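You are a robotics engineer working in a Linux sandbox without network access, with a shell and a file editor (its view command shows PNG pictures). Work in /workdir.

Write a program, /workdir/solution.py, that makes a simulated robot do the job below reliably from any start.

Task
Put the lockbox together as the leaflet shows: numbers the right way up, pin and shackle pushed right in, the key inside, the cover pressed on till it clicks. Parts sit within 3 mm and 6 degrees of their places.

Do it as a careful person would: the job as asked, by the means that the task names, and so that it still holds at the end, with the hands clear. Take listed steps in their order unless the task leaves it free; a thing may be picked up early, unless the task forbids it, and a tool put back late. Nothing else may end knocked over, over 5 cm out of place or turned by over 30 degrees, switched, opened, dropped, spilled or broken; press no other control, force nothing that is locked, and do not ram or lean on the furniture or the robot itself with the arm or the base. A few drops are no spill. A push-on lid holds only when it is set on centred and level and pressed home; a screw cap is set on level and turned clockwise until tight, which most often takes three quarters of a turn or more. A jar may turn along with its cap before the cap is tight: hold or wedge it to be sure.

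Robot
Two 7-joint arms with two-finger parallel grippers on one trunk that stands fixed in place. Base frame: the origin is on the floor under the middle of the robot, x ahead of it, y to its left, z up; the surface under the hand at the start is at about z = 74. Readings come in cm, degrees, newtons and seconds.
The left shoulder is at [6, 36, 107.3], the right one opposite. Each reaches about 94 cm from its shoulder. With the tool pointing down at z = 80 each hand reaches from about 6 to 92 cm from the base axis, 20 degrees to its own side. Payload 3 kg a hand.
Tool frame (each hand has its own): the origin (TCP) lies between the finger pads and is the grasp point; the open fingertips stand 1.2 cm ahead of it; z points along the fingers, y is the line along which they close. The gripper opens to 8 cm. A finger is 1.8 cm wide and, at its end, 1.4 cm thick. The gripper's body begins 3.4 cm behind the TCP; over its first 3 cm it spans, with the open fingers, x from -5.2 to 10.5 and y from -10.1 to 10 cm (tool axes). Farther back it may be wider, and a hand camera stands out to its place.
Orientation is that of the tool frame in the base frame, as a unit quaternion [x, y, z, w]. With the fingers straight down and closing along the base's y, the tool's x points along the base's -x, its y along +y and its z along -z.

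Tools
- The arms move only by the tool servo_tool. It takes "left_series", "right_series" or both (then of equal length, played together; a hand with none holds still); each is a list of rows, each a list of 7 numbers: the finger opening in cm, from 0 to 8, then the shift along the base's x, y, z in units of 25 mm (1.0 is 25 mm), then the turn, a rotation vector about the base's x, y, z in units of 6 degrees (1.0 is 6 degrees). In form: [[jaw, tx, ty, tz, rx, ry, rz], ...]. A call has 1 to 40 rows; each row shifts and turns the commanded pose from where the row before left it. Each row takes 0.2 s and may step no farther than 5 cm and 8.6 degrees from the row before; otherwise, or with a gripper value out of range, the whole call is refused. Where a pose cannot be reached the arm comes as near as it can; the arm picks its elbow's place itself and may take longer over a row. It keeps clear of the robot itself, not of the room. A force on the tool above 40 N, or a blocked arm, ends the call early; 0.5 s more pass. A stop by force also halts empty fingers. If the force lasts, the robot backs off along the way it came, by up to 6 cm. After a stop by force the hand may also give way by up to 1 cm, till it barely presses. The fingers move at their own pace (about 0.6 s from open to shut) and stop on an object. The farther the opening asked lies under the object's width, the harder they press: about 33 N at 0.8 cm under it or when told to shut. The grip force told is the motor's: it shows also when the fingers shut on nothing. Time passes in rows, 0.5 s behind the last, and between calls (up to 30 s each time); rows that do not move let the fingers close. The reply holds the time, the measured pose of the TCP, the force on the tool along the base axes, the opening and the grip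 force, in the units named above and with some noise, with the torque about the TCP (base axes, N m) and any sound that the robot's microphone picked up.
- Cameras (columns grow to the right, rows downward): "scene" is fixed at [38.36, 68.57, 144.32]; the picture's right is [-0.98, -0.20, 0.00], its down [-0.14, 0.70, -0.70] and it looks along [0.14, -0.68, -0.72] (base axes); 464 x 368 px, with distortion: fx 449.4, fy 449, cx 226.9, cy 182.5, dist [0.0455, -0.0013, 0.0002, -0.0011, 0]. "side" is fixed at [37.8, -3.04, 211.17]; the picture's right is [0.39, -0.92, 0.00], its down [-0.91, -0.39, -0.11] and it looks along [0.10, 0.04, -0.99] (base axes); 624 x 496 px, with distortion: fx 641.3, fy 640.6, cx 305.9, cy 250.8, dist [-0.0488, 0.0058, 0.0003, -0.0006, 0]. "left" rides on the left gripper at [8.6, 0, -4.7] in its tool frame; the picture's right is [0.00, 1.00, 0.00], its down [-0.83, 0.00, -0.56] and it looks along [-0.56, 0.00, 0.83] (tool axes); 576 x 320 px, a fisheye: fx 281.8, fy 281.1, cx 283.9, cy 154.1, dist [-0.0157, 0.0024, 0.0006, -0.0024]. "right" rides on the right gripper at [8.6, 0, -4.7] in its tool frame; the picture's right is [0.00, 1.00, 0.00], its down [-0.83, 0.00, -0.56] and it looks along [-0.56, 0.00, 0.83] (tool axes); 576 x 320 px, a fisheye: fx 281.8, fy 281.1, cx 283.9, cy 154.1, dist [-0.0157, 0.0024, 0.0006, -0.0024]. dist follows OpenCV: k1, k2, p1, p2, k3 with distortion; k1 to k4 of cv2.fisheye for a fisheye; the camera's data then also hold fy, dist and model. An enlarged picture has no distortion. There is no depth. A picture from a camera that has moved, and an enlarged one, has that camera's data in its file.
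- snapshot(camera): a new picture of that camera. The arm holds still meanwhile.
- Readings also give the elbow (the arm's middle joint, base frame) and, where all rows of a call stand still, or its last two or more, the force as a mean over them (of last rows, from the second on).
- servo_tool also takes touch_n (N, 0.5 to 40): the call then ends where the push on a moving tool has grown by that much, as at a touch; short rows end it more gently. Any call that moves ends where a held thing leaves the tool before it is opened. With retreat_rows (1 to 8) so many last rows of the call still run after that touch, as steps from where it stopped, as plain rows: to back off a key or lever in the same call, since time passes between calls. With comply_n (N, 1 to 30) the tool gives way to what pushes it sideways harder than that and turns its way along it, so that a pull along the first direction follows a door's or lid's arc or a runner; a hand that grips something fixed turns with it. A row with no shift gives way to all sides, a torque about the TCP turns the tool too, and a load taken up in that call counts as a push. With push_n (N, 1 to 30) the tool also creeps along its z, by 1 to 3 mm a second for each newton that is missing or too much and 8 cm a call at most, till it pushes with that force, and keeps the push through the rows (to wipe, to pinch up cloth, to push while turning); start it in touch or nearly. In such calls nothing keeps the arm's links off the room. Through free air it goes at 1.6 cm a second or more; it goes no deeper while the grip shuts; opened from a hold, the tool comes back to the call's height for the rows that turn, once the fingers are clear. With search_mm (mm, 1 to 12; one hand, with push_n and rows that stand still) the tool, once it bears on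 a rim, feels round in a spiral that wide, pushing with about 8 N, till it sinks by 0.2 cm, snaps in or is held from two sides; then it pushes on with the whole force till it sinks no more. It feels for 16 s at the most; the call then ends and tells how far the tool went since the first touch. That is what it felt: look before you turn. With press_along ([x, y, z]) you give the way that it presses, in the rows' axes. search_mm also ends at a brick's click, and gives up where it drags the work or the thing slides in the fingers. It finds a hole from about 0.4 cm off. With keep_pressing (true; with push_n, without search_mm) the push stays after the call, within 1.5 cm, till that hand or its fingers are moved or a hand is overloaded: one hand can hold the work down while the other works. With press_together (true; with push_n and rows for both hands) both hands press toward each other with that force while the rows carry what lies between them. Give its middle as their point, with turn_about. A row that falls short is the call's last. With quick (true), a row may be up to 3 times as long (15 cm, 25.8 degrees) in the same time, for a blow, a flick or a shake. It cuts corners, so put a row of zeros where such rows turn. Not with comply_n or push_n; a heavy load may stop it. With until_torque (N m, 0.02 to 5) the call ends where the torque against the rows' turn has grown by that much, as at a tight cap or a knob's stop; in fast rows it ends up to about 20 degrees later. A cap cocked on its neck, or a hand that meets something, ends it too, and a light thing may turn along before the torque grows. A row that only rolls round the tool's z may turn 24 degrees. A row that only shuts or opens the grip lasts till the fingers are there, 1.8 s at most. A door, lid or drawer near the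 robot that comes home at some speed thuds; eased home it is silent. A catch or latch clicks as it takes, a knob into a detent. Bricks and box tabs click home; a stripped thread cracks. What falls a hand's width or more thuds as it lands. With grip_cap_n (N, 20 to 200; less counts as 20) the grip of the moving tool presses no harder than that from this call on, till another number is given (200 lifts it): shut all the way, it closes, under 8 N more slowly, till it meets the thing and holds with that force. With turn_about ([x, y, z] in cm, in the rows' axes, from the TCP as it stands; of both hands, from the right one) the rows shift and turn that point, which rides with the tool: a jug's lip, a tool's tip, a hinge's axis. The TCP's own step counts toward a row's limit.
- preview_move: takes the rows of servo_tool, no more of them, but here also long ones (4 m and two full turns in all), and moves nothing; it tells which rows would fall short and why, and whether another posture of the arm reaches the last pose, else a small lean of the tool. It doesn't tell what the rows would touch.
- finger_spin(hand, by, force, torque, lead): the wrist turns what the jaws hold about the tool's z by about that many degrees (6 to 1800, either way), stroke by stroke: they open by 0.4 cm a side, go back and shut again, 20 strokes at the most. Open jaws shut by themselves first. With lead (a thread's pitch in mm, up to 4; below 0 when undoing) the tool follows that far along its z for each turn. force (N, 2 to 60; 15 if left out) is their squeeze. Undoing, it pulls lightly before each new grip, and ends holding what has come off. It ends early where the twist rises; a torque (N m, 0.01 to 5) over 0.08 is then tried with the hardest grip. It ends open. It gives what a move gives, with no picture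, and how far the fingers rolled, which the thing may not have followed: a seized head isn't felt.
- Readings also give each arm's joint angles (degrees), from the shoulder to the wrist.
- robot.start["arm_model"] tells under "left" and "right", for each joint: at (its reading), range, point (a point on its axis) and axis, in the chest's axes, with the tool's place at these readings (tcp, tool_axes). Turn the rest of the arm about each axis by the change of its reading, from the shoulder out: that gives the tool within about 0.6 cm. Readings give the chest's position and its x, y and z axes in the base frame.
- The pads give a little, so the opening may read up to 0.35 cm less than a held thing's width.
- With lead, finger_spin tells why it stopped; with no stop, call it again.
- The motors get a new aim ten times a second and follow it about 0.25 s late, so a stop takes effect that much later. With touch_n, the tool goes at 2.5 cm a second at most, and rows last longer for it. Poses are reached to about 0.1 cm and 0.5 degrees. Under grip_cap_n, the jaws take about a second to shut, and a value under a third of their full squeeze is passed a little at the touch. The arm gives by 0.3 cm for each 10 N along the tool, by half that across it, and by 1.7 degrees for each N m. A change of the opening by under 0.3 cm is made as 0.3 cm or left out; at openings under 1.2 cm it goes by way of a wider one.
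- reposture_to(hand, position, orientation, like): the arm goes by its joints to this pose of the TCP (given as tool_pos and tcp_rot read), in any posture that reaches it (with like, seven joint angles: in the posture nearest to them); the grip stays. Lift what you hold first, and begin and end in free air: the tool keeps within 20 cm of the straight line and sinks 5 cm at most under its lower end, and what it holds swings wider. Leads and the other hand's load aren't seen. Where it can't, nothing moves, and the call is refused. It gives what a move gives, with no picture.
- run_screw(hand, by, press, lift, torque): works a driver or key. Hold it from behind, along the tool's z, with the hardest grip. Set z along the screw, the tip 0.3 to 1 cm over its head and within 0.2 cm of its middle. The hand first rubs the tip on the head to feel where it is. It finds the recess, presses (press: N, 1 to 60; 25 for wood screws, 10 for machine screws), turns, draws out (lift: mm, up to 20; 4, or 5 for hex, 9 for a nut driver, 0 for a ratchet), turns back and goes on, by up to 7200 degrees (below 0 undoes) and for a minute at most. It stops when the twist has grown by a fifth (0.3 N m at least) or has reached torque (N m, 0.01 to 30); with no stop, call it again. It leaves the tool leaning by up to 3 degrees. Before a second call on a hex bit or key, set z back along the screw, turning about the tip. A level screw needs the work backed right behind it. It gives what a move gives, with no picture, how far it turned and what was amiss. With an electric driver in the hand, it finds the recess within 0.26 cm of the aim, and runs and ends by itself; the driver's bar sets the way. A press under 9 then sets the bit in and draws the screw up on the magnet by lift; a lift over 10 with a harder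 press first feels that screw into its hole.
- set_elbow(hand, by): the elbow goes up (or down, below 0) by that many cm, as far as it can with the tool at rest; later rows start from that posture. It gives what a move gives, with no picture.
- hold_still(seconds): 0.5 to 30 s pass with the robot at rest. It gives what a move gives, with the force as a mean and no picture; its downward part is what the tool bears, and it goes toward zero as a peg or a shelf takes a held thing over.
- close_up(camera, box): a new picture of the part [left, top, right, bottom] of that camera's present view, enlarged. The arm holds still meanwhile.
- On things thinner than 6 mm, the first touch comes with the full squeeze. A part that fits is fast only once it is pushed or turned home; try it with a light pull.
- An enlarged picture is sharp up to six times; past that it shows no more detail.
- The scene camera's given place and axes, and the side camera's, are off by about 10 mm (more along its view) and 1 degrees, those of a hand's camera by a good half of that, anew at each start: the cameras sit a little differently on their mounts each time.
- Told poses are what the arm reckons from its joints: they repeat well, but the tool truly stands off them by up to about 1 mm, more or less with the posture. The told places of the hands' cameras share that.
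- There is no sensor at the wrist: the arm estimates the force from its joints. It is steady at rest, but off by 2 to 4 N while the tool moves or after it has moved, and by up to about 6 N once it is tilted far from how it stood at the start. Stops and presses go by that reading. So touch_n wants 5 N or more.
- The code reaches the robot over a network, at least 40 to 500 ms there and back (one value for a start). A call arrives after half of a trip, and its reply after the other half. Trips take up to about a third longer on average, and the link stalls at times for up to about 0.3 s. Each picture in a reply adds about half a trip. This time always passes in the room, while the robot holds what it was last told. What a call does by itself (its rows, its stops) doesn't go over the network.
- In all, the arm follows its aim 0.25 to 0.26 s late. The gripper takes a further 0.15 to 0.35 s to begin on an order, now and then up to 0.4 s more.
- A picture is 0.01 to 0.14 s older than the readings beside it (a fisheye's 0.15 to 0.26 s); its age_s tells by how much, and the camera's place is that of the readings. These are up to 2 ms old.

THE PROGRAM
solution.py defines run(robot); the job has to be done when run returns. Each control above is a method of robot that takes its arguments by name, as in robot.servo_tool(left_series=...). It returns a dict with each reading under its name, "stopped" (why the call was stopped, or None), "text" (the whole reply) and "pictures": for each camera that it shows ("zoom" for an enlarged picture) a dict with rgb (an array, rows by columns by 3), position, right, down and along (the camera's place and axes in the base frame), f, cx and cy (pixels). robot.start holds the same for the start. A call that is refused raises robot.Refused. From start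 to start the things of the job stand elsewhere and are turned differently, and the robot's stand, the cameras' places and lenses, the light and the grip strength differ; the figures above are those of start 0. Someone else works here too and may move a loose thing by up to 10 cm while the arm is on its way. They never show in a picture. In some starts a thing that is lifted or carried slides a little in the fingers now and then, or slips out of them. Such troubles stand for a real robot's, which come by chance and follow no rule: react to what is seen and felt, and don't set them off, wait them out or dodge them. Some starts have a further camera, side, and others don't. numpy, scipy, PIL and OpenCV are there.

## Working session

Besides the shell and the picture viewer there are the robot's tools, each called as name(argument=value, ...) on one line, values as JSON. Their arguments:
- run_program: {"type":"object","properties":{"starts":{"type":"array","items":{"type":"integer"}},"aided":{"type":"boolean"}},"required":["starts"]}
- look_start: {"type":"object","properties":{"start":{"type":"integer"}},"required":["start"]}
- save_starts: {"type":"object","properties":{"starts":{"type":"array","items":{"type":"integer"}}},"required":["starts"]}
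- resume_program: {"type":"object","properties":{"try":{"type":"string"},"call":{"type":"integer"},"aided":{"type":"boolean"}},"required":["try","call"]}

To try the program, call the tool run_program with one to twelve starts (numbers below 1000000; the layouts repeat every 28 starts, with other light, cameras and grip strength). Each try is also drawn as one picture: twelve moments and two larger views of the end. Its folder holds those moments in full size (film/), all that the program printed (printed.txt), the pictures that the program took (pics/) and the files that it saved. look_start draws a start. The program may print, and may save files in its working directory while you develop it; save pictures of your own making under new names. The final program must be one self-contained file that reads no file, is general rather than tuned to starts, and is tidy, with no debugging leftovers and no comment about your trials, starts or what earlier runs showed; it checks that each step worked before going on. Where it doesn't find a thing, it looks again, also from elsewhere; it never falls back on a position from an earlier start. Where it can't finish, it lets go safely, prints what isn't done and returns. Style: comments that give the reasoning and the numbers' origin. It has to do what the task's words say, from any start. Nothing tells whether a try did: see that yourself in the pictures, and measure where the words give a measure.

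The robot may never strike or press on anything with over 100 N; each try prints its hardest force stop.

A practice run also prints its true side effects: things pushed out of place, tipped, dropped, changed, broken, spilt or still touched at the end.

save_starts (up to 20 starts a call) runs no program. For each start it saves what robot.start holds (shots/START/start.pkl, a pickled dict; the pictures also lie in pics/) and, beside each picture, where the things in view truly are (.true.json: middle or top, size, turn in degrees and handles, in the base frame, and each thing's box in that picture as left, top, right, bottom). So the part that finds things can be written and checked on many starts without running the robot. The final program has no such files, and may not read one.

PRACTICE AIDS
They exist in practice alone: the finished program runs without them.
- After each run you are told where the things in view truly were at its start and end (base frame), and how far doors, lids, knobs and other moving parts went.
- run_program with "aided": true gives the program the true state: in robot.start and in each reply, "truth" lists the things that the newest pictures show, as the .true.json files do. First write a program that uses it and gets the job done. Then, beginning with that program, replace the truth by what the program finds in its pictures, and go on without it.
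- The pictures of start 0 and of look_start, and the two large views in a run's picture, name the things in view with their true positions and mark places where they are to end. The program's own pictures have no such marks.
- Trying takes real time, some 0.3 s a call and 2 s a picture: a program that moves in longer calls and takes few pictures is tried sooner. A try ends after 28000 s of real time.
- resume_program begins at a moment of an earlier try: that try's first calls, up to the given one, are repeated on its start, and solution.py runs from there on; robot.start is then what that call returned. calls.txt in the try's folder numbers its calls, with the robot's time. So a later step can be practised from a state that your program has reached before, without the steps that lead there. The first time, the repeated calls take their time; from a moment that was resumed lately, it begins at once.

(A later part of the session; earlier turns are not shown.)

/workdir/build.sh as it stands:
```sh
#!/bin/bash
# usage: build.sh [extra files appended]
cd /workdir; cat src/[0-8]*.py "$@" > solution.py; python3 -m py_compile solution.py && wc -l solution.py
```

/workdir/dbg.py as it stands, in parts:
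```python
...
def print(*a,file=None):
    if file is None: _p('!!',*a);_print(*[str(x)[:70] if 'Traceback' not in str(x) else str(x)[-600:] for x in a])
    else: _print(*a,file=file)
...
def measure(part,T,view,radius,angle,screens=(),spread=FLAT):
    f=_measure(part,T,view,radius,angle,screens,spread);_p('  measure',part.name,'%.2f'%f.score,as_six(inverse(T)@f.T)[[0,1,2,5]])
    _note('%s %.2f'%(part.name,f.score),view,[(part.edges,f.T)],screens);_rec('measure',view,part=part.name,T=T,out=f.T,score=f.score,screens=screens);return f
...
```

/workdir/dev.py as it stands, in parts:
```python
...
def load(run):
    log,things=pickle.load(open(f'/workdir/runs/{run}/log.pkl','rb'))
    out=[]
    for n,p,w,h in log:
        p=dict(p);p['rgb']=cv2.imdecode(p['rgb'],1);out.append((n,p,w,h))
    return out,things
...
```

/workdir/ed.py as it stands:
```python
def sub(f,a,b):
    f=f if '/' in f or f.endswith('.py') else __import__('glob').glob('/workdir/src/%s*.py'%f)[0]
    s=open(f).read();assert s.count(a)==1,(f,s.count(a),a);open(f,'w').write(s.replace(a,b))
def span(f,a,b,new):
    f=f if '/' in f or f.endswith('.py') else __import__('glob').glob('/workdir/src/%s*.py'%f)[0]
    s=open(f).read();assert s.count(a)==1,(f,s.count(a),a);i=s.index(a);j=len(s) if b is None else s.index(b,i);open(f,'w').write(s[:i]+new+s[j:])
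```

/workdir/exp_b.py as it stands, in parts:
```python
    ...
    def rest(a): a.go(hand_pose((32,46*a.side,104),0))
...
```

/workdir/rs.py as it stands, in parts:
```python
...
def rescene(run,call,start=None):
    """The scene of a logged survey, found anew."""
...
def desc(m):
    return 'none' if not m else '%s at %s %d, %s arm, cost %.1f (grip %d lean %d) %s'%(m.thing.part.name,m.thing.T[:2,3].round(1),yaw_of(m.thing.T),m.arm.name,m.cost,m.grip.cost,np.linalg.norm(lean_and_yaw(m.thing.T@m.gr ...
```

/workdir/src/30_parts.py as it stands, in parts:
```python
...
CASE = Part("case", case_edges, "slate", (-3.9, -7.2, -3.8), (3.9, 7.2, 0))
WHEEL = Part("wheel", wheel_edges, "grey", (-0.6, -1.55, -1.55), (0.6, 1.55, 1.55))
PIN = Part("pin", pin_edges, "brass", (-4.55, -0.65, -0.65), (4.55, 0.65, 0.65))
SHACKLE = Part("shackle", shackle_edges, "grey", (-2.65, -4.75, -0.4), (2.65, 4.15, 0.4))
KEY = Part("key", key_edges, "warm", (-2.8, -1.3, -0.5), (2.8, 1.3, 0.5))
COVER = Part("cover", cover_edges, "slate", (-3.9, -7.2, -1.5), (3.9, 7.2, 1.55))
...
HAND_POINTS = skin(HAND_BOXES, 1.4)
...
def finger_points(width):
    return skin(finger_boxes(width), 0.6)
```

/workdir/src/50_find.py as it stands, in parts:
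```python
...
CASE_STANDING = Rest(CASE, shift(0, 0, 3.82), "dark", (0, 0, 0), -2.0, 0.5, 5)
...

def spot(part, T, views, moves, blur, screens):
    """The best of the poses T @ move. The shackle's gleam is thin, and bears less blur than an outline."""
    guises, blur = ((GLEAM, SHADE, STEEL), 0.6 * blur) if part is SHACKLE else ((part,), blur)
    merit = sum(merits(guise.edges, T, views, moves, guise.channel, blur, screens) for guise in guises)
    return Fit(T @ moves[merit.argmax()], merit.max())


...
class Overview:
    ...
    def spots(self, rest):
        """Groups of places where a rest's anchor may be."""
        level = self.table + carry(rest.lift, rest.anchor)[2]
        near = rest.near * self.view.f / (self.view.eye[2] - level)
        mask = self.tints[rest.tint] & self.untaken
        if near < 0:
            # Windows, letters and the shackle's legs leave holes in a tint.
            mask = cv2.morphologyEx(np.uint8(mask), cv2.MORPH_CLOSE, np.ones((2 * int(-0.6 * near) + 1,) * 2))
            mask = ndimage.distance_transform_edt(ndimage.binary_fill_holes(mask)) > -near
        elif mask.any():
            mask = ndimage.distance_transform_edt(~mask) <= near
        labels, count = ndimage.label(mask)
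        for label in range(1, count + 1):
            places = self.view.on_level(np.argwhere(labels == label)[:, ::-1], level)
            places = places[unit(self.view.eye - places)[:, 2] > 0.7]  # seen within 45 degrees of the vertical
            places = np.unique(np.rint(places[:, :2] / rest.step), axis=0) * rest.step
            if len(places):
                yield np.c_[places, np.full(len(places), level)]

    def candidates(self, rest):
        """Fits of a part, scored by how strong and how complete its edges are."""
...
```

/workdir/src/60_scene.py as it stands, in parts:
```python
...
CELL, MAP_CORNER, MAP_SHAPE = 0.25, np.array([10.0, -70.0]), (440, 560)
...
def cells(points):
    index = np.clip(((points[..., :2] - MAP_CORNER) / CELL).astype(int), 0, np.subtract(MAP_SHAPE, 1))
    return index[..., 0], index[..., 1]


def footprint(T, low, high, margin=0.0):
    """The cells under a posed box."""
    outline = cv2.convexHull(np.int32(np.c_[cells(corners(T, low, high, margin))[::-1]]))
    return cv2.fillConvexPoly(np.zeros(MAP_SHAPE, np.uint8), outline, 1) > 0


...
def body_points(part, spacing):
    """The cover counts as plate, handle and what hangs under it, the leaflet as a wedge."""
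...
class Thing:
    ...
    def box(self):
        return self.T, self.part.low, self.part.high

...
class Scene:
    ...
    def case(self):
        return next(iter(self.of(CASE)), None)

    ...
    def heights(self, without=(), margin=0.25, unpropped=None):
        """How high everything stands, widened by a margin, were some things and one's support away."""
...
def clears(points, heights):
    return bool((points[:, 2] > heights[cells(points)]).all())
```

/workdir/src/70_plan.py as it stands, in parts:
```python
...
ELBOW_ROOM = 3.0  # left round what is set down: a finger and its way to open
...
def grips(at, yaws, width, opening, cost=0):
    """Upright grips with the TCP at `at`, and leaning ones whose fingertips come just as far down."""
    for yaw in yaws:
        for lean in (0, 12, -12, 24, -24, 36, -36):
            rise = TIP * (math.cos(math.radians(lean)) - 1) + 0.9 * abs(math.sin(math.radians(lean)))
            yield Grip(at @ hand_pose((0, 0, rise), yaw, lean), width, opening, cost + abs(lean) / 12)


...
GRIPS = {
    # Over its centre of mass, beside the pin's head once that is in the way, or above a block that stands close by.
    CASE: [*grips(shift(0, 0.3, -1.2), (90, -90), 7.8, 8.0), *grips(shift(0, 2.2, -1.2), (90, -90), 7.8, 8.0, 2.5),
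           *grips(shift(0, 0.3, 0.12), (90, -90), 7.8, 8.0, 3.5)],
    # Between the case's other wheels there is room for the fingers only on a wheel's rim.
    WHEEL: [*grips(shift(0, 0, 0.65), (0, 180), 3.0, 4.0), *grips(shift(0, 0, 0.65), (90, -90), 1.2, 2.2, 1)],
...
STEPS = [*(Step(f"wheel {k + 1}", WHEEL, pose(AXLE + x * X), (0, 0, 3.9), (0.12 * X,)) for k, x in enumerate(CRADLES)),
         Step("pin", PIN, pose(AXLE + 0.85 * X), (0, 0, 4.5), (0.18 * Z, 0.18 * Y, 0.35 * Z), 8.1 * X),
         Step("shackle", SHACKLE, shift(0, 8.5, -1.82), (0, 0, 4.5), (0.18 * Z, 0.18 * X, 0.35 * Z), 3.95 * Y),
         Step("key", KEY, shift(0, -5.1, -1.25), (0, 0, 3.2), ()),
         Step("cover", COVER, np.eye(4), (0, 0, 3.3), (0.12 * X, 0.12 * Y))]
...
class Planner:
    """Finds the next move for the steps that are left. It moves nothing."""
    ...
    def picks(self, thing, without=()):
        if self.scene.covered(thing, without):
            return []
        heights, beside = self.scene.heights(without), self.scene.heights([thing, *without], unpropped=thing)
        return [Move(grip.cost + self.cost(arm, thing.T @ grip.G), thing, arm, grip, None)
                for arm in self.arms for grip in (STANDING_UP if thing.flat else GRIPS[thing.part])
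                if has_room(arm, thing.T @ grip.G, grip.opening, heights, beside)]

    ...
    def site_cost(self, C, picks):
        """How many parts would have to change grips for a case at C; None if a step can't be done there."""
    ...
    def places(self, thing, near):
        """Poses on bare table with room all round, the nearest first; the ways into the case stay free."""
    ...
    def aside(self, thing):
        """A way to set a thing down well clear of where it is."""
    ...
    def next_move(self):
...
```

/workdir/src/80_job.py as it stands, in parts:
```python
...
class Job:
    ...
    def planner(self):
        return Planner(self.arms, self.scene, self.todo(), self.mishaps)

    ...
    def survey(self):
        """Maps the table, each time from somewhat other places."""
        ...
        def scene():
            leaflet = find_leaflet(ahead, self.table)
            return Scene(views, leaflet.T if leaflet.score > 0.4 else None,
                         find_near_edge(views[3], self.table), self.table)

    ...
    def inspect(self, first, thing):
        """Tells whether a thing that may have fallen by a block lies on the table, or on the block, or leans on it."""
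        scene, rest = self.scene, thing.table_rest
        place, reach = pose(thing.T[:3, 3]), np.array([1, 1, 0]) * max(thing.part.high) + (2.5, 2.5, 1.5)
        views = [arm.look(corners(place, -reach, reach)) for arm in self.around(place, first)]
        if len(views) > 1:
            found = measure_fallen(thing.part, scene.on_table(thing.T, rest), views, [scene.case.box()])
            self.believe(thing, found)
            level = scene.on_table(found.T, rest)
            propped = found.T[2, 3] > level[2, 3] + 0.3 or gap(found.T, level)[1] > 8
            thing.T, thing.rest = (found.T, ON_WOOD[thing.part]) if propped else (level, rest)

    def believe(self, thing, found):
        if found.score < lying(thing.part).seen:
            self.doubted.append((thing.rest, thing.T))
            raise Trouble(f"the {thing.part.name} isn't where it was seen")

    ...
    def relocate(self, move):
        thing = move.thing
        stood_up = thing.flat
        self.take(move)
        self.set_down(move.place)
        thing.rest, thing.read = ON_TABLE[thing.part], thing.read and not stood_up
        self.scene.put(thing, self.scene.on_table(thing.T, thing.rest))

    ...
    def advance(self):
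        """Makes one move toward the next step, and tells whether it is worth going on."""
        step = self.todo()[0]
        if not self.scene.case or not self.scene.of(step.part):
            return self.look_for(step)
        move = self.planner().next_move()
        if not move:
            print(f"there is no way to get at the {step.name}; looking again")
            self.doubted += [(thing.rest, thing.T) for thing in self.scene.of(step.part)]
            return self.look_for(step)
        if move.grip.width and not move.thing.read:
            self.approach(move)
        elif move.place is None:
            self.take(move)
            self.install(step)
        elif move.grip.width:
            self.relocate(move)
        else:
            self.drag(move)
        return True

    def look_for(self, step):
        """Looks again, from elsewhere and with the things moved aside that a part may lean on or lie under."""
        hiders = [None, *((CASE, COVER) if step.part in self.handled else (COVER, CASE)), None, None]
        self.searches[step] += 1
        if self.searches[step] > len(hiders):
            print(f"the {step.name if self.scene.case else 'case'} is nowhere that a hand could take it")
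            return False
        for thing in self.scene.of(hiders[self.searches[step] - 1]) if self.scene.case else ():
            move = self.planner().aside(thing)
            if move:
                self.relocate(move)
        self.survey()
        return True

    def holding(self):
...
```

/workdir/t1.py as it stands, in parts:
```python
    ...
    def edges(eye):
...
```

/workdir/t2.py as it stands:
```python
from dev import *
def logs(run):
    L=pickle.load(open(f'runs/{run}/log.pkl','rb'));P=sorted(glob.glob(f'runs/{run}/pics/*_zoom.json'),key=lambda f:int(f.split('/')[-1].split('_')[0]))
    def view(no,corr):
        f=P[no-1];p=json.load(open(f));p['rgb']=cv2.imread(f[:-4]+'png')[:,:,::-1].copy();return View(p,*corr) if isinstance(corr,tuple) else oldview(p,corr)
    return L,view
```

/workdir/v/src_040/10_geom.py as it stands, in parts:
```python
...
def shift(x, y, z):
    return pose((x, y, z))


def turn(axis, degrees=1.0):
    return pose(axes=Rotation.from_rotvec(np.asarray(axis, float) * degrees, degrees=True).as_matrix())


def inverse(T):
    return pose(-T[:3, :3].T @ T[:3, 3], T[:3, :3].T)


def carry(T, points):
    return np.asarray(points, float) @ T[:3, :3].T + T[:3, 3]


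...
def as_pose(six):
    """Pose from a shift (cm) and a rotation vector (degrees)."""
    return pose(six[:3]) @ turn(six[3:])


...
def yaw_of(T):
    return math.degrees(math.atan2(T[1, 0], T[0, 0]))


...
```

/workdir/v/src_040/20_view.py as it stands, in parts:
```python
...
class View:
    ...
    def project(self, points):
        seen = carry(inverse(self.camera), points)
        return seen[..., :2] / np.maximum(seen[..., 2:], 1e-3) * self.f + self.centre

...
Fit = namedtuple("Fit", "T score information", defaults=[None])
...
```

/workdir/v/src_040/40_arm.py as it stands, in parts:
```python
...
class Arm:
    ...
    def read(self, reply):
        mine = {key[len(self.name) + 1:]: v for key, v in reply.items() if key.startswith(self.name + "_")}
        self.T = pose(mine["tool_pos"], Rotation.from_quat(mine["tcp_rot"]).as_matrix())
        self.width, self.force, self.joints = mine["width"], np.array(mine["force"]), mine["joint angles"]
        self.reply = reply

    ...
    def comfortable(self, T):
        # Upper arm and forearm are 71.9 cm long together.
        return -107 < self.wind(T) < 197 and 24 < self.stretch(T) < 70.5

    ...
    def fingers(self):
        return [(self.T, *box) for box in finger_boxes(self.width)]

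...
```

View /workdir/v/a.png

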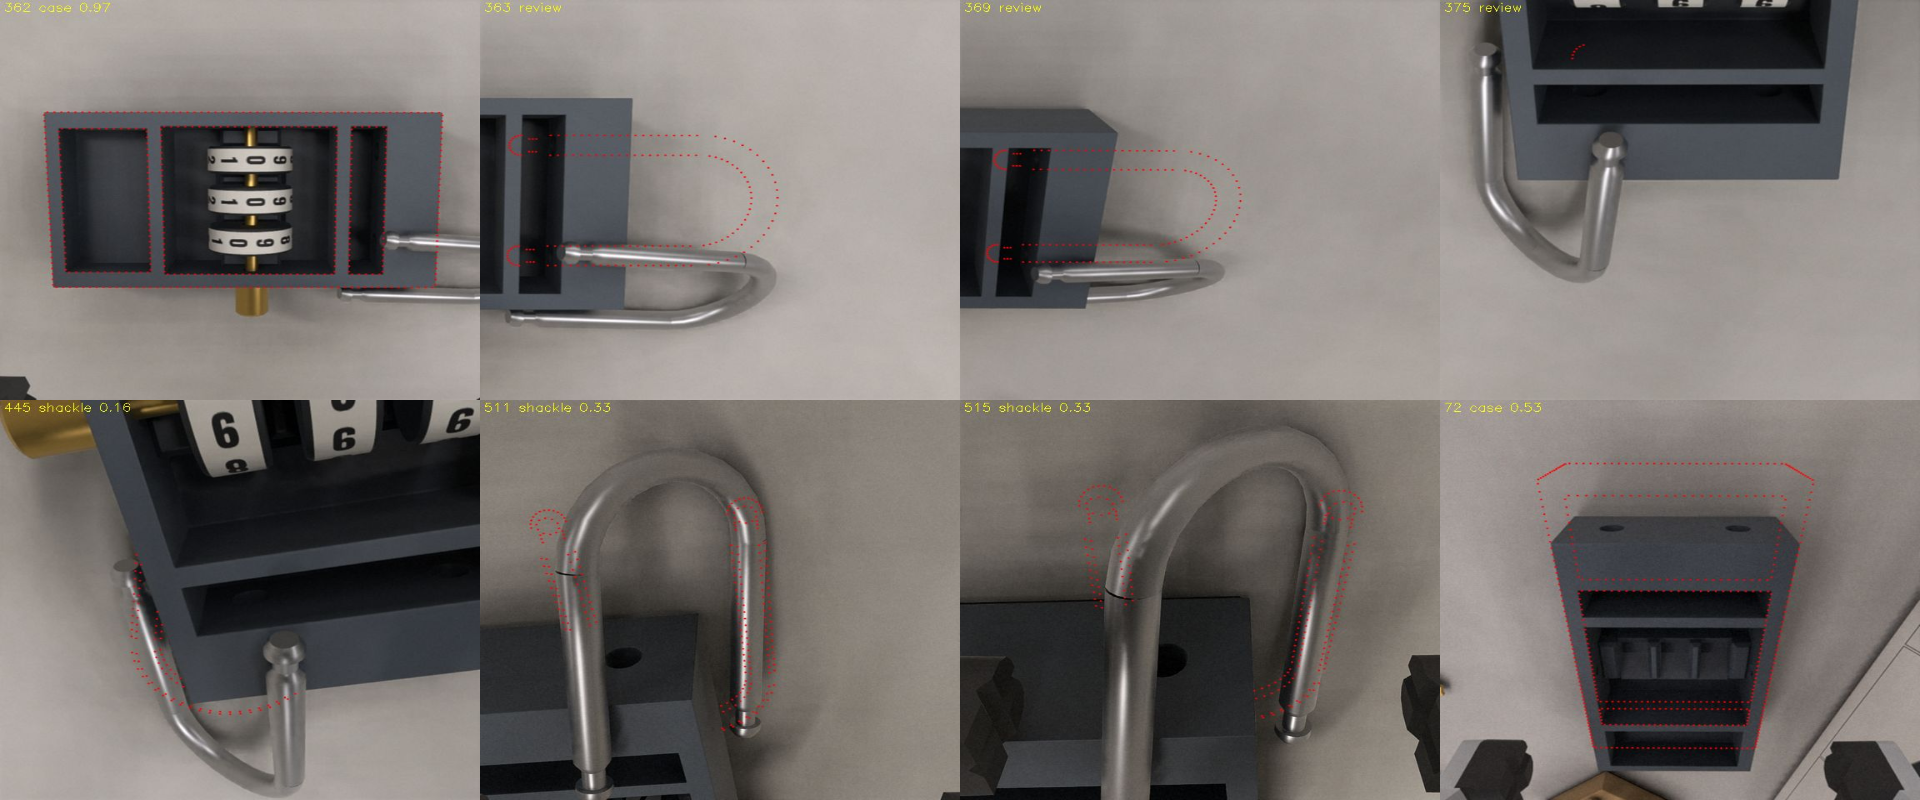

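```bash
cd /workdir && cat drops.py; grep -h "measure case" runs/0[34]*/dbg.txt | awk '{c[int($5*20)]++} END{for(i=0;i<=20;i++) printf "%.2f:%d ", i/20, c[i]; print ""}'; grep "measure case 0.[4567]" runs/0[34]*/dbg.txt | cut -c1-90 | head -50; cat > q.py <<'E'
from rs import *
run='043_start50'
L,view=logs(run);e=[e for e in L if e['kind']=='survey'][0]
sc,arms,todo,views=rescene(run,e['call'])
sc2=Scene(views,None,shift(20,0,74),e['table'])
for k,o in enumerate(sc2.overviews):
    for T,s,_ in o.candidates(CASE_STANDING):
        if s>0.2: print(k,T[:2,3].round(1),round(yaw_of(T)),round(s,2))
E
OMP_NUM_THREADS=1 python3 q.py
```

```text
import sys,glob,re,pickle
for f in sorted(glob.glob('runs/0*/dbg.txt')):
    run=f.split('/')[1]
    if run[:3]<sys.argv[1].zfill(3): continue
    L=open(f).read().split('\n');plan=take=None;held=0
    try: J={j[0]:j[2] for j in pickle.load(open(f'runs/{run}/joints.pkl','rb'))}
    except Exception: J={}
    for k,l in enumerate(L):
        if 'PLAN' in l: plan=l
        if 'taken, width' in l: held=0
        if '  lowered' in l: take=l
        if '  held ' in l: held+=1
        if ('left the tool' in l or 'INJECTED' in l) and ' stop ' in l:
            t=lambda s:int(s.split()[1][:-1]);n=int(l.split(']')[0][1:]);plan=plan or ' : stress';part=plan.split(' : ')[1].split()[0]
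            nxt=[x for x in L[k:] if 'SURVEY' in x][:1];c=re.findall(r'case\(.*?\)',nxt[0]) if nxt else ''
            print(run,n,part,'reloc' if '->' in plan else 'inst','after %ds'%(t(l)-t(take)),'checks',held,'at',J.get(n),'->',*(re.findall(part+r'\(.*?\)',nxt[0]) if nxt else []),*c*(part!='case'))
0.00:0 0.05:1 0.10:0 0.15:0 0.20:0 0.25:0 0.30:0 0.35:1 0.40:0 0.45:0 0.50:1 0.55:1 0.60:3 0.65:0 0.70:0 0.75:5 0.80:5 0.85:20 0.90:84 0.95:278 1.00:416 
runs/042_start14/dbg.txt:[251] 378s   measure case 0.79 [-0.19  0.08 -0.05 -0.2 ]
runs/042_start14/dbg.txt:[310] 466s   measure case 0.79 [ 0.01 -0.01 -0.03  0.06]
runs/042_start14/dbg.txt:[500] 744s   measure case 0.78 [-0.26  0.07  0.02  0.  ]
runs/042_start14/dbg.txt:[550] 816s   measure case 0.78 [-0.08  0.01 -0.01 -0.04]
runs/042_start14/dbg.txt:[594] 875s   measure case 0.78 [ 0.09  0.05 -0.02  0.03]
runs/043_start50/dbg.txt:[72] 103s   measure case 0.53 [0.1  0.34 0.05 0.05]
runs/043_start50/dbg.txt:[76] 107s   measure case 0.55 [-0.02  0.03  0.05 -0.02]
runs/043_start50/dbg.txt:[119] 178s   measure case 0.63 [-0.03 -0.07 -0.   -0.23]
runs/043_start50/dbg.txt:[129] 196s   measure case 0.60 [ 0.03 -0.   -0.01 -0.03]
runs/043_start50/dbg.txt:[139] 214s   measure case 0.62 [-0.    0.01 -0.    0.01]
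case(74.2 17.5 -164) cover(62.1 37.3 -8) key(62.1 9.7 -46) pin(78.7 -21.4 39) shackle(76.2 -4.1 -121) wheel(49.8 -15.5 34) wheel(59.3 -27.4 64) wheel(48.6 -3.1 134)
1 [74.2 17.5] -165 0.28
1 [74.1 17.6] 15 0.22
1 [73.9 18.6] 15 0.25
1 [73.  21.7] 15 0.2
2 [75.9 11.3] -165 0.27
```

```bash
cd /workdir && cat >> q.py <<'E'
ims=[]
for k in (0,1,2,3):
    o=sc2.overviews[k];im=o.view.rgb[:,:,::-1].copy();im2=im.copy();im2[o.tints['dark']]=(255,0,0);im2[o.tints['wood']]=(0,160,255)
    for p in o.spots(CASE_STANDING):
        for q in o.view.project(p): cv2.circle(im2,tuple(np.int32(q)),2,(0,255,0),-1)
    ims.append(np.vstack([cv2.resize(im,(480,450)),cv2.resize(im2,(480,450))]))
cv2.imwrite('v/a.png',np.hstack(ims))
E
OMP_NUM_THREADS=1 python3 q.py; python3 drops.py 36 | cut -c1-150
```

```text
case(74.2 17.5 -164) cover(62.1 37.3 -8) key(62.1 9.7 -46) pin(78.7 -21.4 39) shackle(76.2 -4.1 -121) wheel(49.8 -15.5 34) wheel(59.3 -27.4 64) wheel(48.6 -3.1 134)
1 [74.2 17.5] -165 0.28
1 [74.1 17.6] 15 0.22
1 [73.9 18.6] 15 0.25
1 [73.  21.7] 15 0.2
2 [75.9 11.3] -165 0.27
038_start4 284 key inst after 5s checks 0 at [48.48, -3.87, 80.82] -> key(50.9 -2.6 2) case(40.5 -6.4 36)
038_start6 317 key inst after 3s checks 0 at [48.27, 23.25, 80.21] -> key(52.3 25.0 -15) case(43.5 -0.1 -52)
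038_start8 86 case reloc after 4s checks 0 at [45.42, 0.18, 81.58] -> case(49.4 0.1 -72)
038_start8 213 wheel inst after 5s checks 0 at [34.96, 15.34, 80.73] -> wheel(37.9 15.2 168) wheel(82.3 -31.9 134) case(43.8 -0.1 -177)
038_start8 458 shackle reloc after 3s checks 0 at [77.54, -13.69, 84.5] -> shackle(74.4 -16.2 -64) case(43.8 -0.2 -177)
038_start8 529 shackle reloc after 5s checks 0 at [71.11, -6.94, 79.78] -> shackle(71.5 -10.0 -19) case(43.8 -0.2 -177)
038_start8 611 shackle reloc after 5s checks 0 at [55.98, -4.19, 80.23] -> shackle(59.6 -5.6 64) case(43.9 -0.2 -177)
038_start9 106 wheel inst after 2s checks 0 at [65.1, 9.79, 78.61] -> wheel(64.7 10.2 31) wheel(67.5 -0.6 129) wheel(68.7 4.3 136) case(44.0 -0.0 -59)
038_start9 297 pin inst after 1s checks 1 at [60.37, -30.66, 77.72] -> pin(56.3 -30.0 -14) case(43.9 -0.0 -59)
038_start9 673 cover inst after 10s checks 5 at [35.2, 15.88, 84.44] -> cover(35.4 17.6 -27) case(43.6 -0.0 -59)
040_start1 139 stress inst after 5s checks 0 at [63.02, 0.28, 80.75] -> case(69.5 14.2 98)
040_start5 107 stress inst after 1s checks 0 at [52.94, -34.49, 77.77] -> case(63.3 16.8 179)
041_start0 539 wheel reloc after 5s checks 0 at [50.37, -17.26, 80.82] -> wheel(56.8 -19.6 16) case(44.1 2.1 -106)
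041_start0 1101 wheel reloc after 1s checks 0 at [52.01, -19.64, 78.02] -> wheel(52.2 -19.4 -159) case(44.1 2.0 -106)
041_start0 1317 pin inst after 4s checks 0 at [40.99, -14.74, 80.3] -> pin(44.4 -10.1 -161) case(44.1 2.1 -106)
041_start0 1968 shackle reloc after 3s checks 0 at [51.17, -23.96, 80.39] -> shackle(50.6 -30.5 -40) case(44.1 2.1 -106)
041_start0 2074 shackle inst after 13s checks 1 at [56.77, -1.72, 76.95] -> shackle(56.1 -1.6 -107) case(44.1 2.1 -106)
041_start1 385 wheel reloc after 1s checks 1 at [72.42, -4.61, 80.45] -> wheel(73.7 -5.2 68) case(44.1 0.2 -156)
041_start1 604 pin inst after 3s checks 0 at [27.27, -9.32, 81.65] -> pin(36.9 -7.9 -173) case(44.2 0.1 -156)
041_start2 87 stress inst after 5s checks 0 at [58.89, -12.43, 80.36] -> case(64.5 7.1 -59)
041_start2 659 shackle inst after 6s checks 0 at [35.47, 6.97, 80.58] -> shackle(39.3 9.5 -166) case(38.2 -6.0 105)
041_start2 831 key inst after 6s checks 0 at [47.74, 10.2, 81.48] -> key(47.3 9.7 139) case(38.3 -5.9 105)
041_start6 298 case reloc after 4s checks 0 at [47.16, 9.4, 81.28] -> case(50.5 12.0 -137)
041_start6 836 shackle reloc after 4s checks 0 at [53.27, -11.53, 80.67] -> shackle(55.5 -13.2 -11) case(41.1 0.4 -32)
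041_start6 965 shackle inst after 2s checks 0 at [49.97, -10.84, 77.76] -> shackle(49.8 -12.2 4) case(41.2 0.4 -32)
042_start11 87 case reloc after 6s checks 0 at [47.29, 11.65, 81.18] -> case(52.4 10.5 -26)
042_start11 411 key inst after 3s checks 0 at [51.53, 21.46, 80.11] -> key(53.6 23.3 128) case(37.6 1.7 -26)
042_start11 531 cover inst after 5s checks 0 at [75.43, 26.07, 83.16] -> cover(79.5 30.7 -55) case(37.7 1.8 -26)
042_start12 217 wheel inst after 4s checks 0 at [57.76, -4.85, 80.79] -> wheel(57.7 -2.6 160) wheel(82.5 25.4 150) case(44.0 0.1 -131)
042_start12 389 pin inst after 4s checks 0 at [50.73, -19.19, 80.23] -> pin(55.0 -15.4 -122) case(43.9 0.0 -131)
042_start12 599 key inst after 5s checks 0 at [41.39, -11.91, 81.65] -> key(40.9 -14.7 -143) case(43.7 0.3 -132)
043_start46 308 shackle inst after 4s checks 0 at [42.7, 13.73, 81.48] -> case(43.8 -2.2 19)
043_start50 500 cover inst after 1s checks 1 at [61.7, 34.69, 80.74] -> cover(62.1 37.1 -9) case(41.6 1.8 -45)
```

View /workdir/v/a.png

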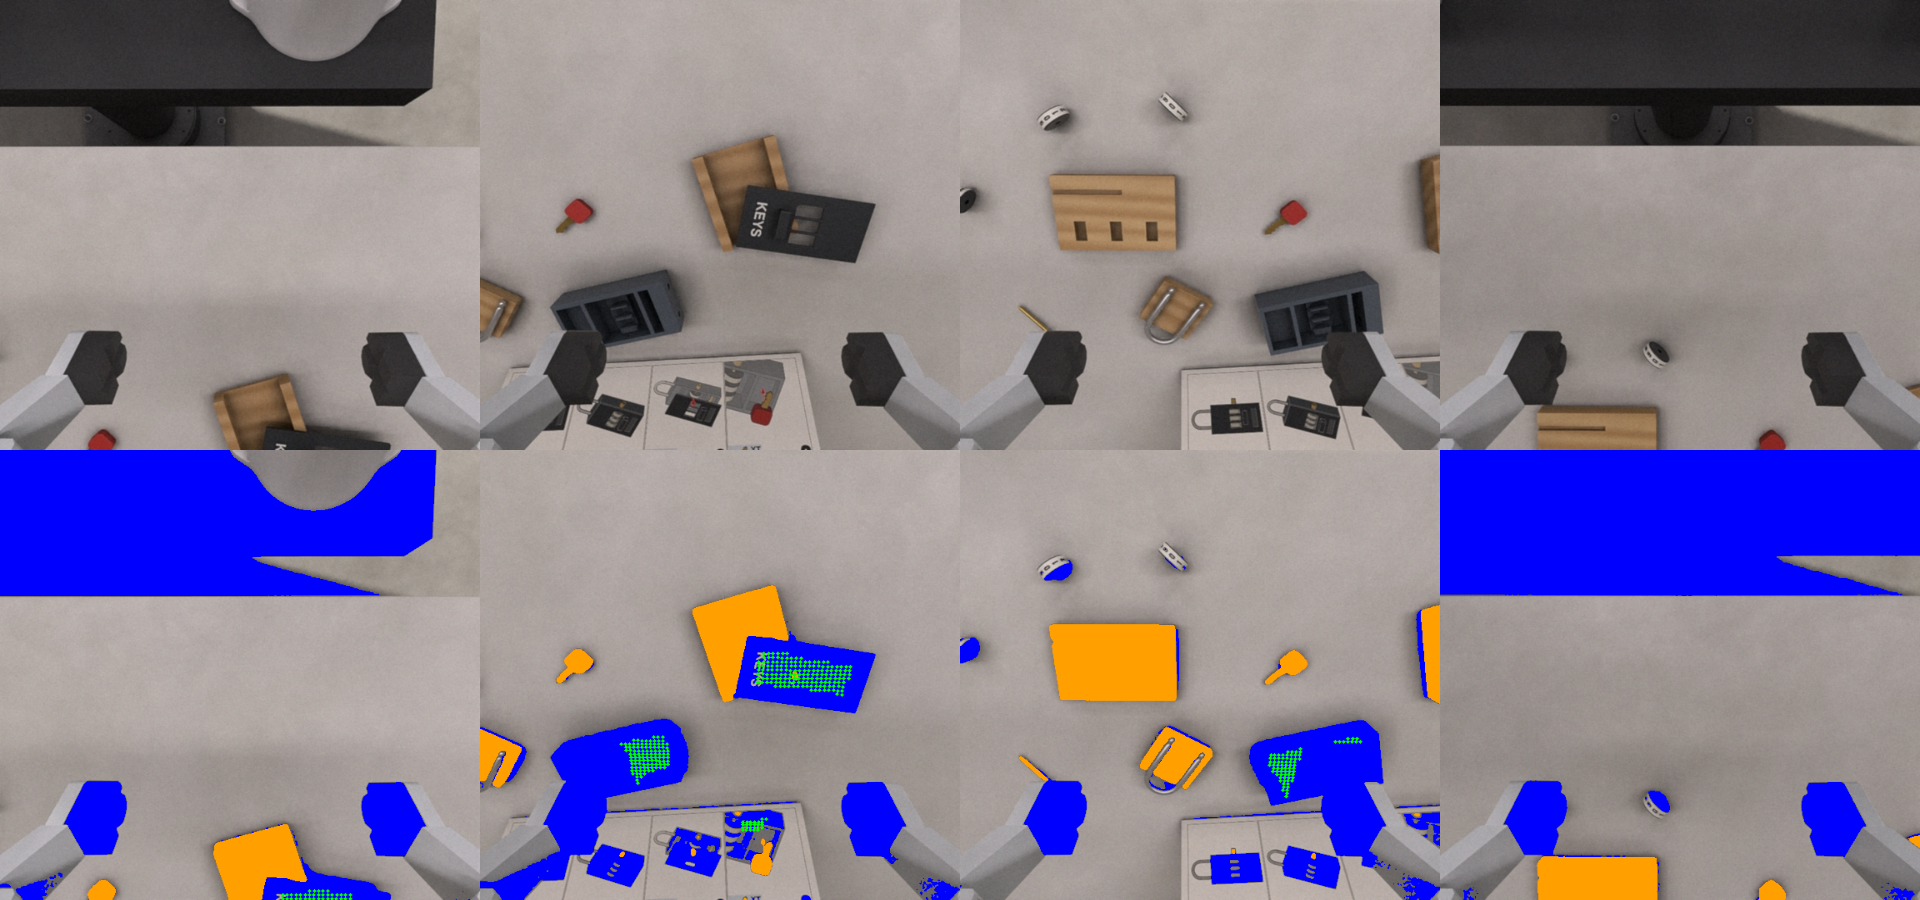

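```bash
cd /workdir && python3 - <<'E'
from ed import *
sub('50','''        mask = self.tints[rest.tint] & self.untaken
        if near < 0:
            # Windows, letters and the shackle's legs leave holes in a tint.
            mask = cv2.morphologyEx(np.uint8(mask), cv2.MORPH_CLOSE, np.ones((2 * int(-0.6 * near) + 1,) * 2))
            mask = ndimage.distance_transform_edt(ndimage.binary_fill_holes(mask)) > -near
        elif mask.any():
            mask = ndimage.distance_transform_edt(~mask) <= near
        labels, count = ndimage.label(mask)
''','''        tint = self.tints[rest.tint] & self.untaken
        mask = (ndimage.distance_transform_edt(~tint) <= abs(near)) & tint.any()
        if near < 0:
            # Windows, letters and the shackle's legs leave holes in a tint, and it may go on behind the fingers.
            tint = cv2.morphologyEx(np.uint8(tint), cv2.MORPH_CLOSE, np.ones((2 * int(-0.6 * near) + 1,) * 2))
            mask &= ndimage.distance_transform_edt(ndimage.binary_fill_holes(tint) | ~self.usable) > -near
        labels, count = ndimage.label(mask)
''')
sub('50','''def spot(part''','''def case_reversed(T, view, screens):
    """The case's best score the other way round. The wrong way round it still fits half of its edges."""
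    return max(measure(CASE, T @ shift(0, y, 0) @ turn(Z, 180), view, 0.75, 3, screens).score
               for y in (-2.6, -1.3, 0, 1.3, 2.6))


def spot(part''')
sub('80','''        self.believe(thing, found)
        if not thing.read:''','''        if thing.part is CASE and found.score < 0.75 and found.score < case_reversed(found.T, view, screens):
            found = Fit(found.T, 0.0)
        self.believe(thing, found)
        if not thing.read:''')
sub('70','''    CASE: [*grips(shift(0, 0.3, -1.2), (90, -90), 7.8, 8.0), *grips(shift(0, 2.2, -1.2), (90, -90), 7.8, 8.0, 2.5),
           *grips(shift(0, 0.3, 0.12), (90, -90), 7.8, 8.0, 3.5)],''','''    CASE: [grip for y, z, cost in ((0.3, -1.2, 0), (2.2, -1.2, 2.5), (-1.8, -1.2, 3), (0.3, 0.12, 3.5))
           for grip in grips(shift(0, y, z), (90, -90), 7.8, 8.0, cost)],''')
sub('80','''        move = self.planner().next_move()
        if not move:''','''        if self.leans_on_case(step.part) and self.move_aside(self.scene.case):
            self.survey()
            return True
        move = self.planner().next_move()
        if not move:''')
sub('80','''            move = self.planner().aside(thing)
            if move:
                self.relocate(move)
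        self.survey()
        return True
''','''            self.move_aside(thing)
        self.survey()
        return True

    def leans_on_case(self, part):
        """A fallen part that was seen by the case, but doesn't fit there from close by, is likely to lean on it."""
        near = footprint(*self.scene.case.box(), 2.5)
        return part in self.handled and any(rest.part is part and near[cells(T[:3, 3])] for rest, T in self.doubted)

    def move_aside(self, thing):
        move, near = self.planner().aside(thing), footprint(*thing.box(), 2.5)
        if move:
            self.relocate(move)
            self.doubted = [(rest, T) for rest, T in self.doubted if not near[cells(T[:3, 3])]]
        return move is not None
''')
E
./build.sh dbg.py; cat dev.py | head -20; cat > q.py <<'E'
from rs import *
run='043_start50'
L,view=logs(run);e=[e for e in L if e['kind']=='survey'][0]
sc,arms,todo,views=rescene(run,e['call'])
for e in [e for e in L if e['kind']=='measure' and e['part']=='case'][:7]:
    print(e['call'],'%.2f %.2f'%(e['score'],case_reversed(e['out'],view(e['no'],e['corr']),e['screens'])))
L,view=logs('042_start14')
for e in [e for e in L if e['kind']=='measure' and e['part']=='case' and e['score']<.85]:
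    print(e['call'],'%.2f %.2f'%(e['score'],case_reversed(e['out'],view(e['no'],e['corr']),e['screens'])))
for c in (504,581):
    sc,arms,todo,views=rescene('043_start46',c);print(desc(Planner(arms,sc,todo,[]).aside(sc.case)))
E
OMP_NUM_THREADS=1 python3 q.py
```

```text
2195 solution.py
import glob,pickle,sys,cv2,numpy as np
np.set_printoptions(suppress=True,linewidth=200,precision=3)
for _f in sorted(glob.glob('/workdir/src/[0-8]*.py')): exec(compile(open(_f).read(),_f,'exec'))
from mont import mont
MOUNT = shift(8.58, 0, -4.765) @ turn(Y, -34.2) @ turn(Z, 90)
def oldview(p,corr=np.eye(4)):
    u,_,vt=np.linalg.svd(np.array([p['right'],p['down'],p['along']]).T);told=pose(p['position'],u@vt)
    v=View(p,told@inverse(MOUNT),MOUNT@corr);v.told=told;return v
from lay import truth
def draw(view,items,gain=1.0,screens=()):
    im=np.clip(view.rgb[:,:,::-1].astype(float)*gain,0,255).astype(np.uint8).copy()
    for k,(model,T) in enumerate(items):
        for q in trace(model,T,view,screens).pixels:
            if abs(q).max()<5000: cv2.circle(im,tuple(np.round(q*16).astype(int)),10,[(0,0,255),(0,255,0),(255,255,0),(255,0,255)][k%4],-1,cv2.LINE_AA,4)
    return im
def load(run):
    log,things=pickle.load(open(f'/workdir/runs/{run}/log.pkl','rb'))
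    out=[]
    for n,p,w,h in log:
        p=dict(p);p['rgb']=cv2.imdecode(p['rgb'],1);out.append((n,p,w,h))
case(74.9 15.0 15) cover(62.1 37.3 -8) key(62.1 9.7 -46) pin(78.7 -21.4 39) shackle(76.2 -4.1 -121) wheel(49.8 -15.5 34) wheel(59.3 -27.4 64) wheel(48.6 -3.1 134)
72 0.53 0.99
76 0.55 0.98
119 0.63 0.99
129 0.60 0.95
139 0.62 0.98
197 1.00 0.65
209 1.00 0.60
126 0.80 0.51
251 0.79 0.52
269 0.83 0.48
310 0.79 0.50
372 0.80 0.51
414 0.80 0.50
500 0.78 0.49
511 0.83 0.46
550 0.78 0.51
594 0.78 0.50
case(43.9 -2.1 19) cover(76.0 20.0 -46) key(58.2 6.8 -11) shackle(44.0 6.3 6)
none
case(43.8 -2.2 19) cover(75.9 20.0 -46) key(58.1 6.9 -10)
none
```

```bash
cd /workdir && cat > q.py <<'E'
from rs import *
for c in (581,):
    sc,arms,todo,views=rescene('043_start46',c);P=Planner(arms,sc,todo,[])
    print([desc(m) for m in P.picks(sc.case)][:3],len(P.picks(sc.case)))
    pl=list(P.places(sc.case,np.array([45.0,sc.case.T[1,3]])));print(len(pl))
    taken = footprint(*sc.case.box(), ELBOW_ROOM)
    ok=[T for T in pl if not taken[cells(carry(T, body_points(CASE, 1.0)))].any()];print(len(ok))
    print(sum(P.site_cost(T,{}) is not None for T in ok))
    h=sc.heights();im=np.zeros(MAP_SHAPE+(3,),np.uint8);im[sc.bare]=(200,200,200);k=h>74
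    im[k]=cv2.applyColorMap(np.uint8(np.clip((h-74)*30,0,255)),cv2.COLORMAP_JET)[k];cv2.imwrite('v/a.png',cv2.resize(np.ascontiguousarray(im[::-1,::-1]),None,fx=1.5,fy=1.5))
E
OMP_NUM_THREADS=1 python3 q.py
```

```text
case(43.8 -2.2 19) cover(75.9 20.0 -46) key(58.1 6.9 -10)
[] 0
6872
5462
3890
```

```bash
cd /workdir && cat > q.py <<'E'
from rs import *
sc,arms,todo,views=rescene('043_start46',581);P=Planner(arms,sc,todo,[]);th=sc.case
heights,beside=sc.heights(()),sc.heights([th],unpropped=th)
for g in GRIPS[CASE][::7]:
    T=th.T@g.G;pts=carry(T,finger_points(8.0));bad=pts[pts[:,2]<=beside[cells(pts)]]
    print(g.G[:3,3],[a.comfortable(T) for a in arms],clears(carry(T,HAND_POINTS),heights),len(bad),carry(inverse(th.T),bad).mean(0) if len(bad) else '',beside[cells(bad)].max() if len(bad) else '')
E
OMP_NUM_THREADS=1 python3 q.py
```

```text
case(43.8 -2.2 19) cover(75.9 20.0 -46) key(58.1 6.9 -10)
[ 0.   0.3 -1.2] [False, np.True_] True 178 [ 3.02   0.097 -1.253] 77.8940060552008
[ 0.   0.3 -1.2] [np.True_, False] True 178 [ 3.02   0.097 -1.253] 77.8940060552008
[ 0.   2.2 -1.2] [False, np.True_] True 3 [ 4.5    1.2   -0.467] 77.89374185269892
[ 0.   2.2 -1.2] [np.True_, False] True 3 [ 4.5    1.2   -0.467] 77.89374185269892
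[ 0.  -1.8 -1.2] [False, np.True_] True 20 [ 4.075 -0.86  -1.092] 77.89358932943033
[ 0.  -1.8 -1.2] [np.True_, False] True 20 [ 4.075 -0.86  -1.092] 77.89358932943033
[0.   0.3  0.12] [False, np.True_] True 75 [ 3.384  0.168 -0.789] 77.89396998663494
[0.   0.3  0.12] [np.True_, False] True 75 [ 3.384  0.168 -0.789] 77.89396998663494
```

```bash
cd /workdir && python3 - <<'E'
from ed import *
sub('70','((0.3, -1.2, 0), (2.2, -1.2, 2.5), (-1.8, -1.2, 3), (0.3, 0.12, 3.5))','((0.3, -1.2, 0), (2.6, -1.2, 2.5), (-2.2, -1.2, 3), (0.3, 0.12, 3.5))')
E
cat > q.py <<'E'
from rs import *
import time
for c in (440,504,581,655,737):
    sc,arms,todo,views=rescene('043_start46',c);t=time.time();m=Planner(arms,sc,todo,[]).aside(sc.case);print(desc(m),m and m.grip.G[:3,3],time.time()-t)
E
OMP_NUM_THREADS=1 python3 q.py; cat xr.py
```

```text
case(43.8 -2.1 19) cover(75.9 20.0 -46) key(58.1 6.8 -11) shackle(44.1 5.6 8)
case at [43.8 -2.1] 19, right arm, cost 3.4 (grip 2 lean 0) -> [ 48. -16.] 109 [ 0.   2.6 -1.2] 0.5492188930511475
case(43.9 -2.1 19) cover(76.0 20.0 -46) key(58.2 6.8 -11) shackle(44.0 6.3 6)
case at [43.9 -2.1] 19, right arm, cost 3.4 (grip 2 lean 0) -> [ 48. -16.] 109 [ 0.   2.6 -1.2] 0.5392296314239502
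case(43.8 -2.2 19) cover(75.9 20.0 -46) key(58.1 6.9 -10)
case at [43.8 -2.2] 19, right arm, cost 3.4 (grip 2 lean 0) -> [ 48. -16.] 109 [ 0.   2.6 -1.2] 0.5784597396850586
case(43.8 -2.1 19) cover(75.9 20.1 -46) key(58.1 6.9 -10) shackle(44.1 5.3 8)
case at [43.8 -2.1] 19, right arm, cost 3.4 (grip 2 lean 0) -> [ 48. -16.] 109 [ 0.   2.6 -1.2] 0.5406122207641602
case(43.8 -2.2 19) cover(75.9 20.0 -47) key(58.1 6.9 -11) shackle(44.0 6.2 5)
case at [43.8 -2.2] 19, right arm, cost 3.4 (grip 2 lean 0) -> [ 48. -16.] 109 [ 0.   2.6 -1.2] 0.49971508979797363

import pickle
np.set_printoptions(suppress=True,precision=2,linewidth=200)
def revive(robot,run,start):
    L=pickle.load(open('/workdir/runs/%s/log.pkl'%run,'rb'));now=robot.start
    robot.start=pickle.load(open('/workdir/shots/%d/start.pkl'%start,'rb'))
    arms=[Arm(robot,'left'),Arm(robot,'right')];r=robot.hold_still(seconds=.5)
    for l in open('/workdir/runs/%s/dbg.txt'%run):
        if ' cal ' in l:
            a=arms[l.split()[3]=='right'];a.mount=a.told_mount@as_pose(np.array(l.split('[')[2].split(']')[0].split(),float))
    for a in arms: a.read(r);a.jaw=a.width
    return arms,L
def save(name,view,items=()):
    im=view.rgb[:,:,::-1].copy()
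    for k,(m,T) in enumerate(items):
        for q in trace(m,T,view,()).pixels:
            if abs(q).max()<5000: cv2.circle(im,tuple(np.round(q*16).astype(int)),10,[(0,0,255),(0,255,0),(255,255,0)][k%3],-1,cv2.LINE_AA,4)
    cv2.imwrite('x_%s.png'%name,im);pickle.dump(view,open('x_%s.pkl'%name,'wb')) if 0 else None
def truths(a,C,names):
    for t in a.reply.get('truth',[]):
        if any(n in t['name'] for n in names): print('  truth',t['name'],carry(inverse(C),t['centre']),round(t['yaw']-yaw_of(C),2))
```

save_starts(starts=[46])

```text
shots/46: start.pkl, pics/000_scene.true.json, pics/000_right.true.json, pics/000_left.true.json, pics/000_side.true.json
```

```bash
cd /workdir && cat > resume.py <<'E'

# ===== resume prelude =====
RES=('043_start46',4,['case','wheel','pin','shackle'])
_init0=Job.__init__
def _init(job,robot):
    run,done,handled=RES
    robot.start=_pk.load(open('/workdir/shots/%s/start.pkl'%run.split('start')[1],'rb'))
    _init0(job,robot);r=robot.hold_still(seconds=.5)
    for l in open('/workdir/runs/%s/dbg.txt'%run):
        if ' cal ' in l:
            a=job.arms[l.split()[3]=='right'];a.mount=a.told_mount@as_pose(np.array(l.split('[')[2].split(']')[0].split(),float));a.calibration=1
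        if 's table ' in l: job.table,job.felt=float(l.split()[3]),True
    for a in job.arms: a.read(r);a.jaw=min(8,max(0,a.width))
    job.done=STEPS[:done];job.handled={p for p in (CASE,WHEEL,PIN,SHACKLE,KEY,COVER) if p.name in handled}
Job.__init__=_init
E
./build.sh dbg.py resume.py; sed -n 305,316p runs/043_start46/calls.txt | cut -c1-120
```

```text
2210 solution.py
305 479.1 s servo_tool
306 480.9 s servo_tool
307 481.3 s preview_move
308 488.3 s servo_tool
309 489.9 s servo_tool
310 491.6 s servo_tool
311 491.9 s preview_move
312 496.7 s servo_tool
313 497.9 s servo_tool
314 499.1 s servo_tool
315 499.4 s preview_move
316 501.6 s servo_tool
```

resume_program(try="043_start46", call=310)

```text
start 46: the program ran to its end; ended at 1303 s after 540 calls; force stops 0; side effects: none; picture: runs/045_start46/film.png
truly, at the start (base frame, cm): lockbox case middle [72.9, 0.3, 75.9], turned 79.0 degrees; number wheel middle [51.4, 4.9, 75.5], turned 132.0 degrees; number wheel middle [74.4, -21.5, 75.5], turned -106.0 degrees; number wheel middle [53.3, -1.4, 75.5], turned 142.0 degrees; axle pin middle [66.1, -33.2, 74.5], turned 98.0 degrees; steel shackle middle [78.5, -13.3, 76.2], turned -91.0 degrees; door key middle [58.1, 6.9, 74.5], turned -11.0 degrees; lockbox cover middle [75.9, 20.0, 76.0], turned -47.0 degrees; cover rest block middle [73.9, 28.9, 75.2], turned -117.0 degrees; wheel holder middle [66.0, -15.0, 74.8], turned -90.0 degrees; shackle block middle [77.2, -13.2, 74.9], turned -91.0 degrees
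truly, at the end (base frame, cm): lockbox case middle [48.0, -16.0, 75.9], turned 109.0 degrees; number wheel middle [48.4, -17.8, 76.8], turned 109.0 degrees; number wheel middle [47.2, -14.4, 76.8], turned 109.0 degrees; number wheel middle [47.8, -16.1, 76.8], turned 109.0 degrees; axle pin middle [47.5, -15.2, 76.9], turned 109.0 degrees; steel shackle middle [40.0, -18.7, 76.0], turned 109.0 degrees; door key middle [53.0, -14.5, 76.5], turned 108.0 degrees; lockbox cover middle [48.0, -16.0, 77.9], turned 109.0 degrees
the shackle isn't where it was seen; looking again
the right hand has lost what it held; looking again
the lockbox is together
```

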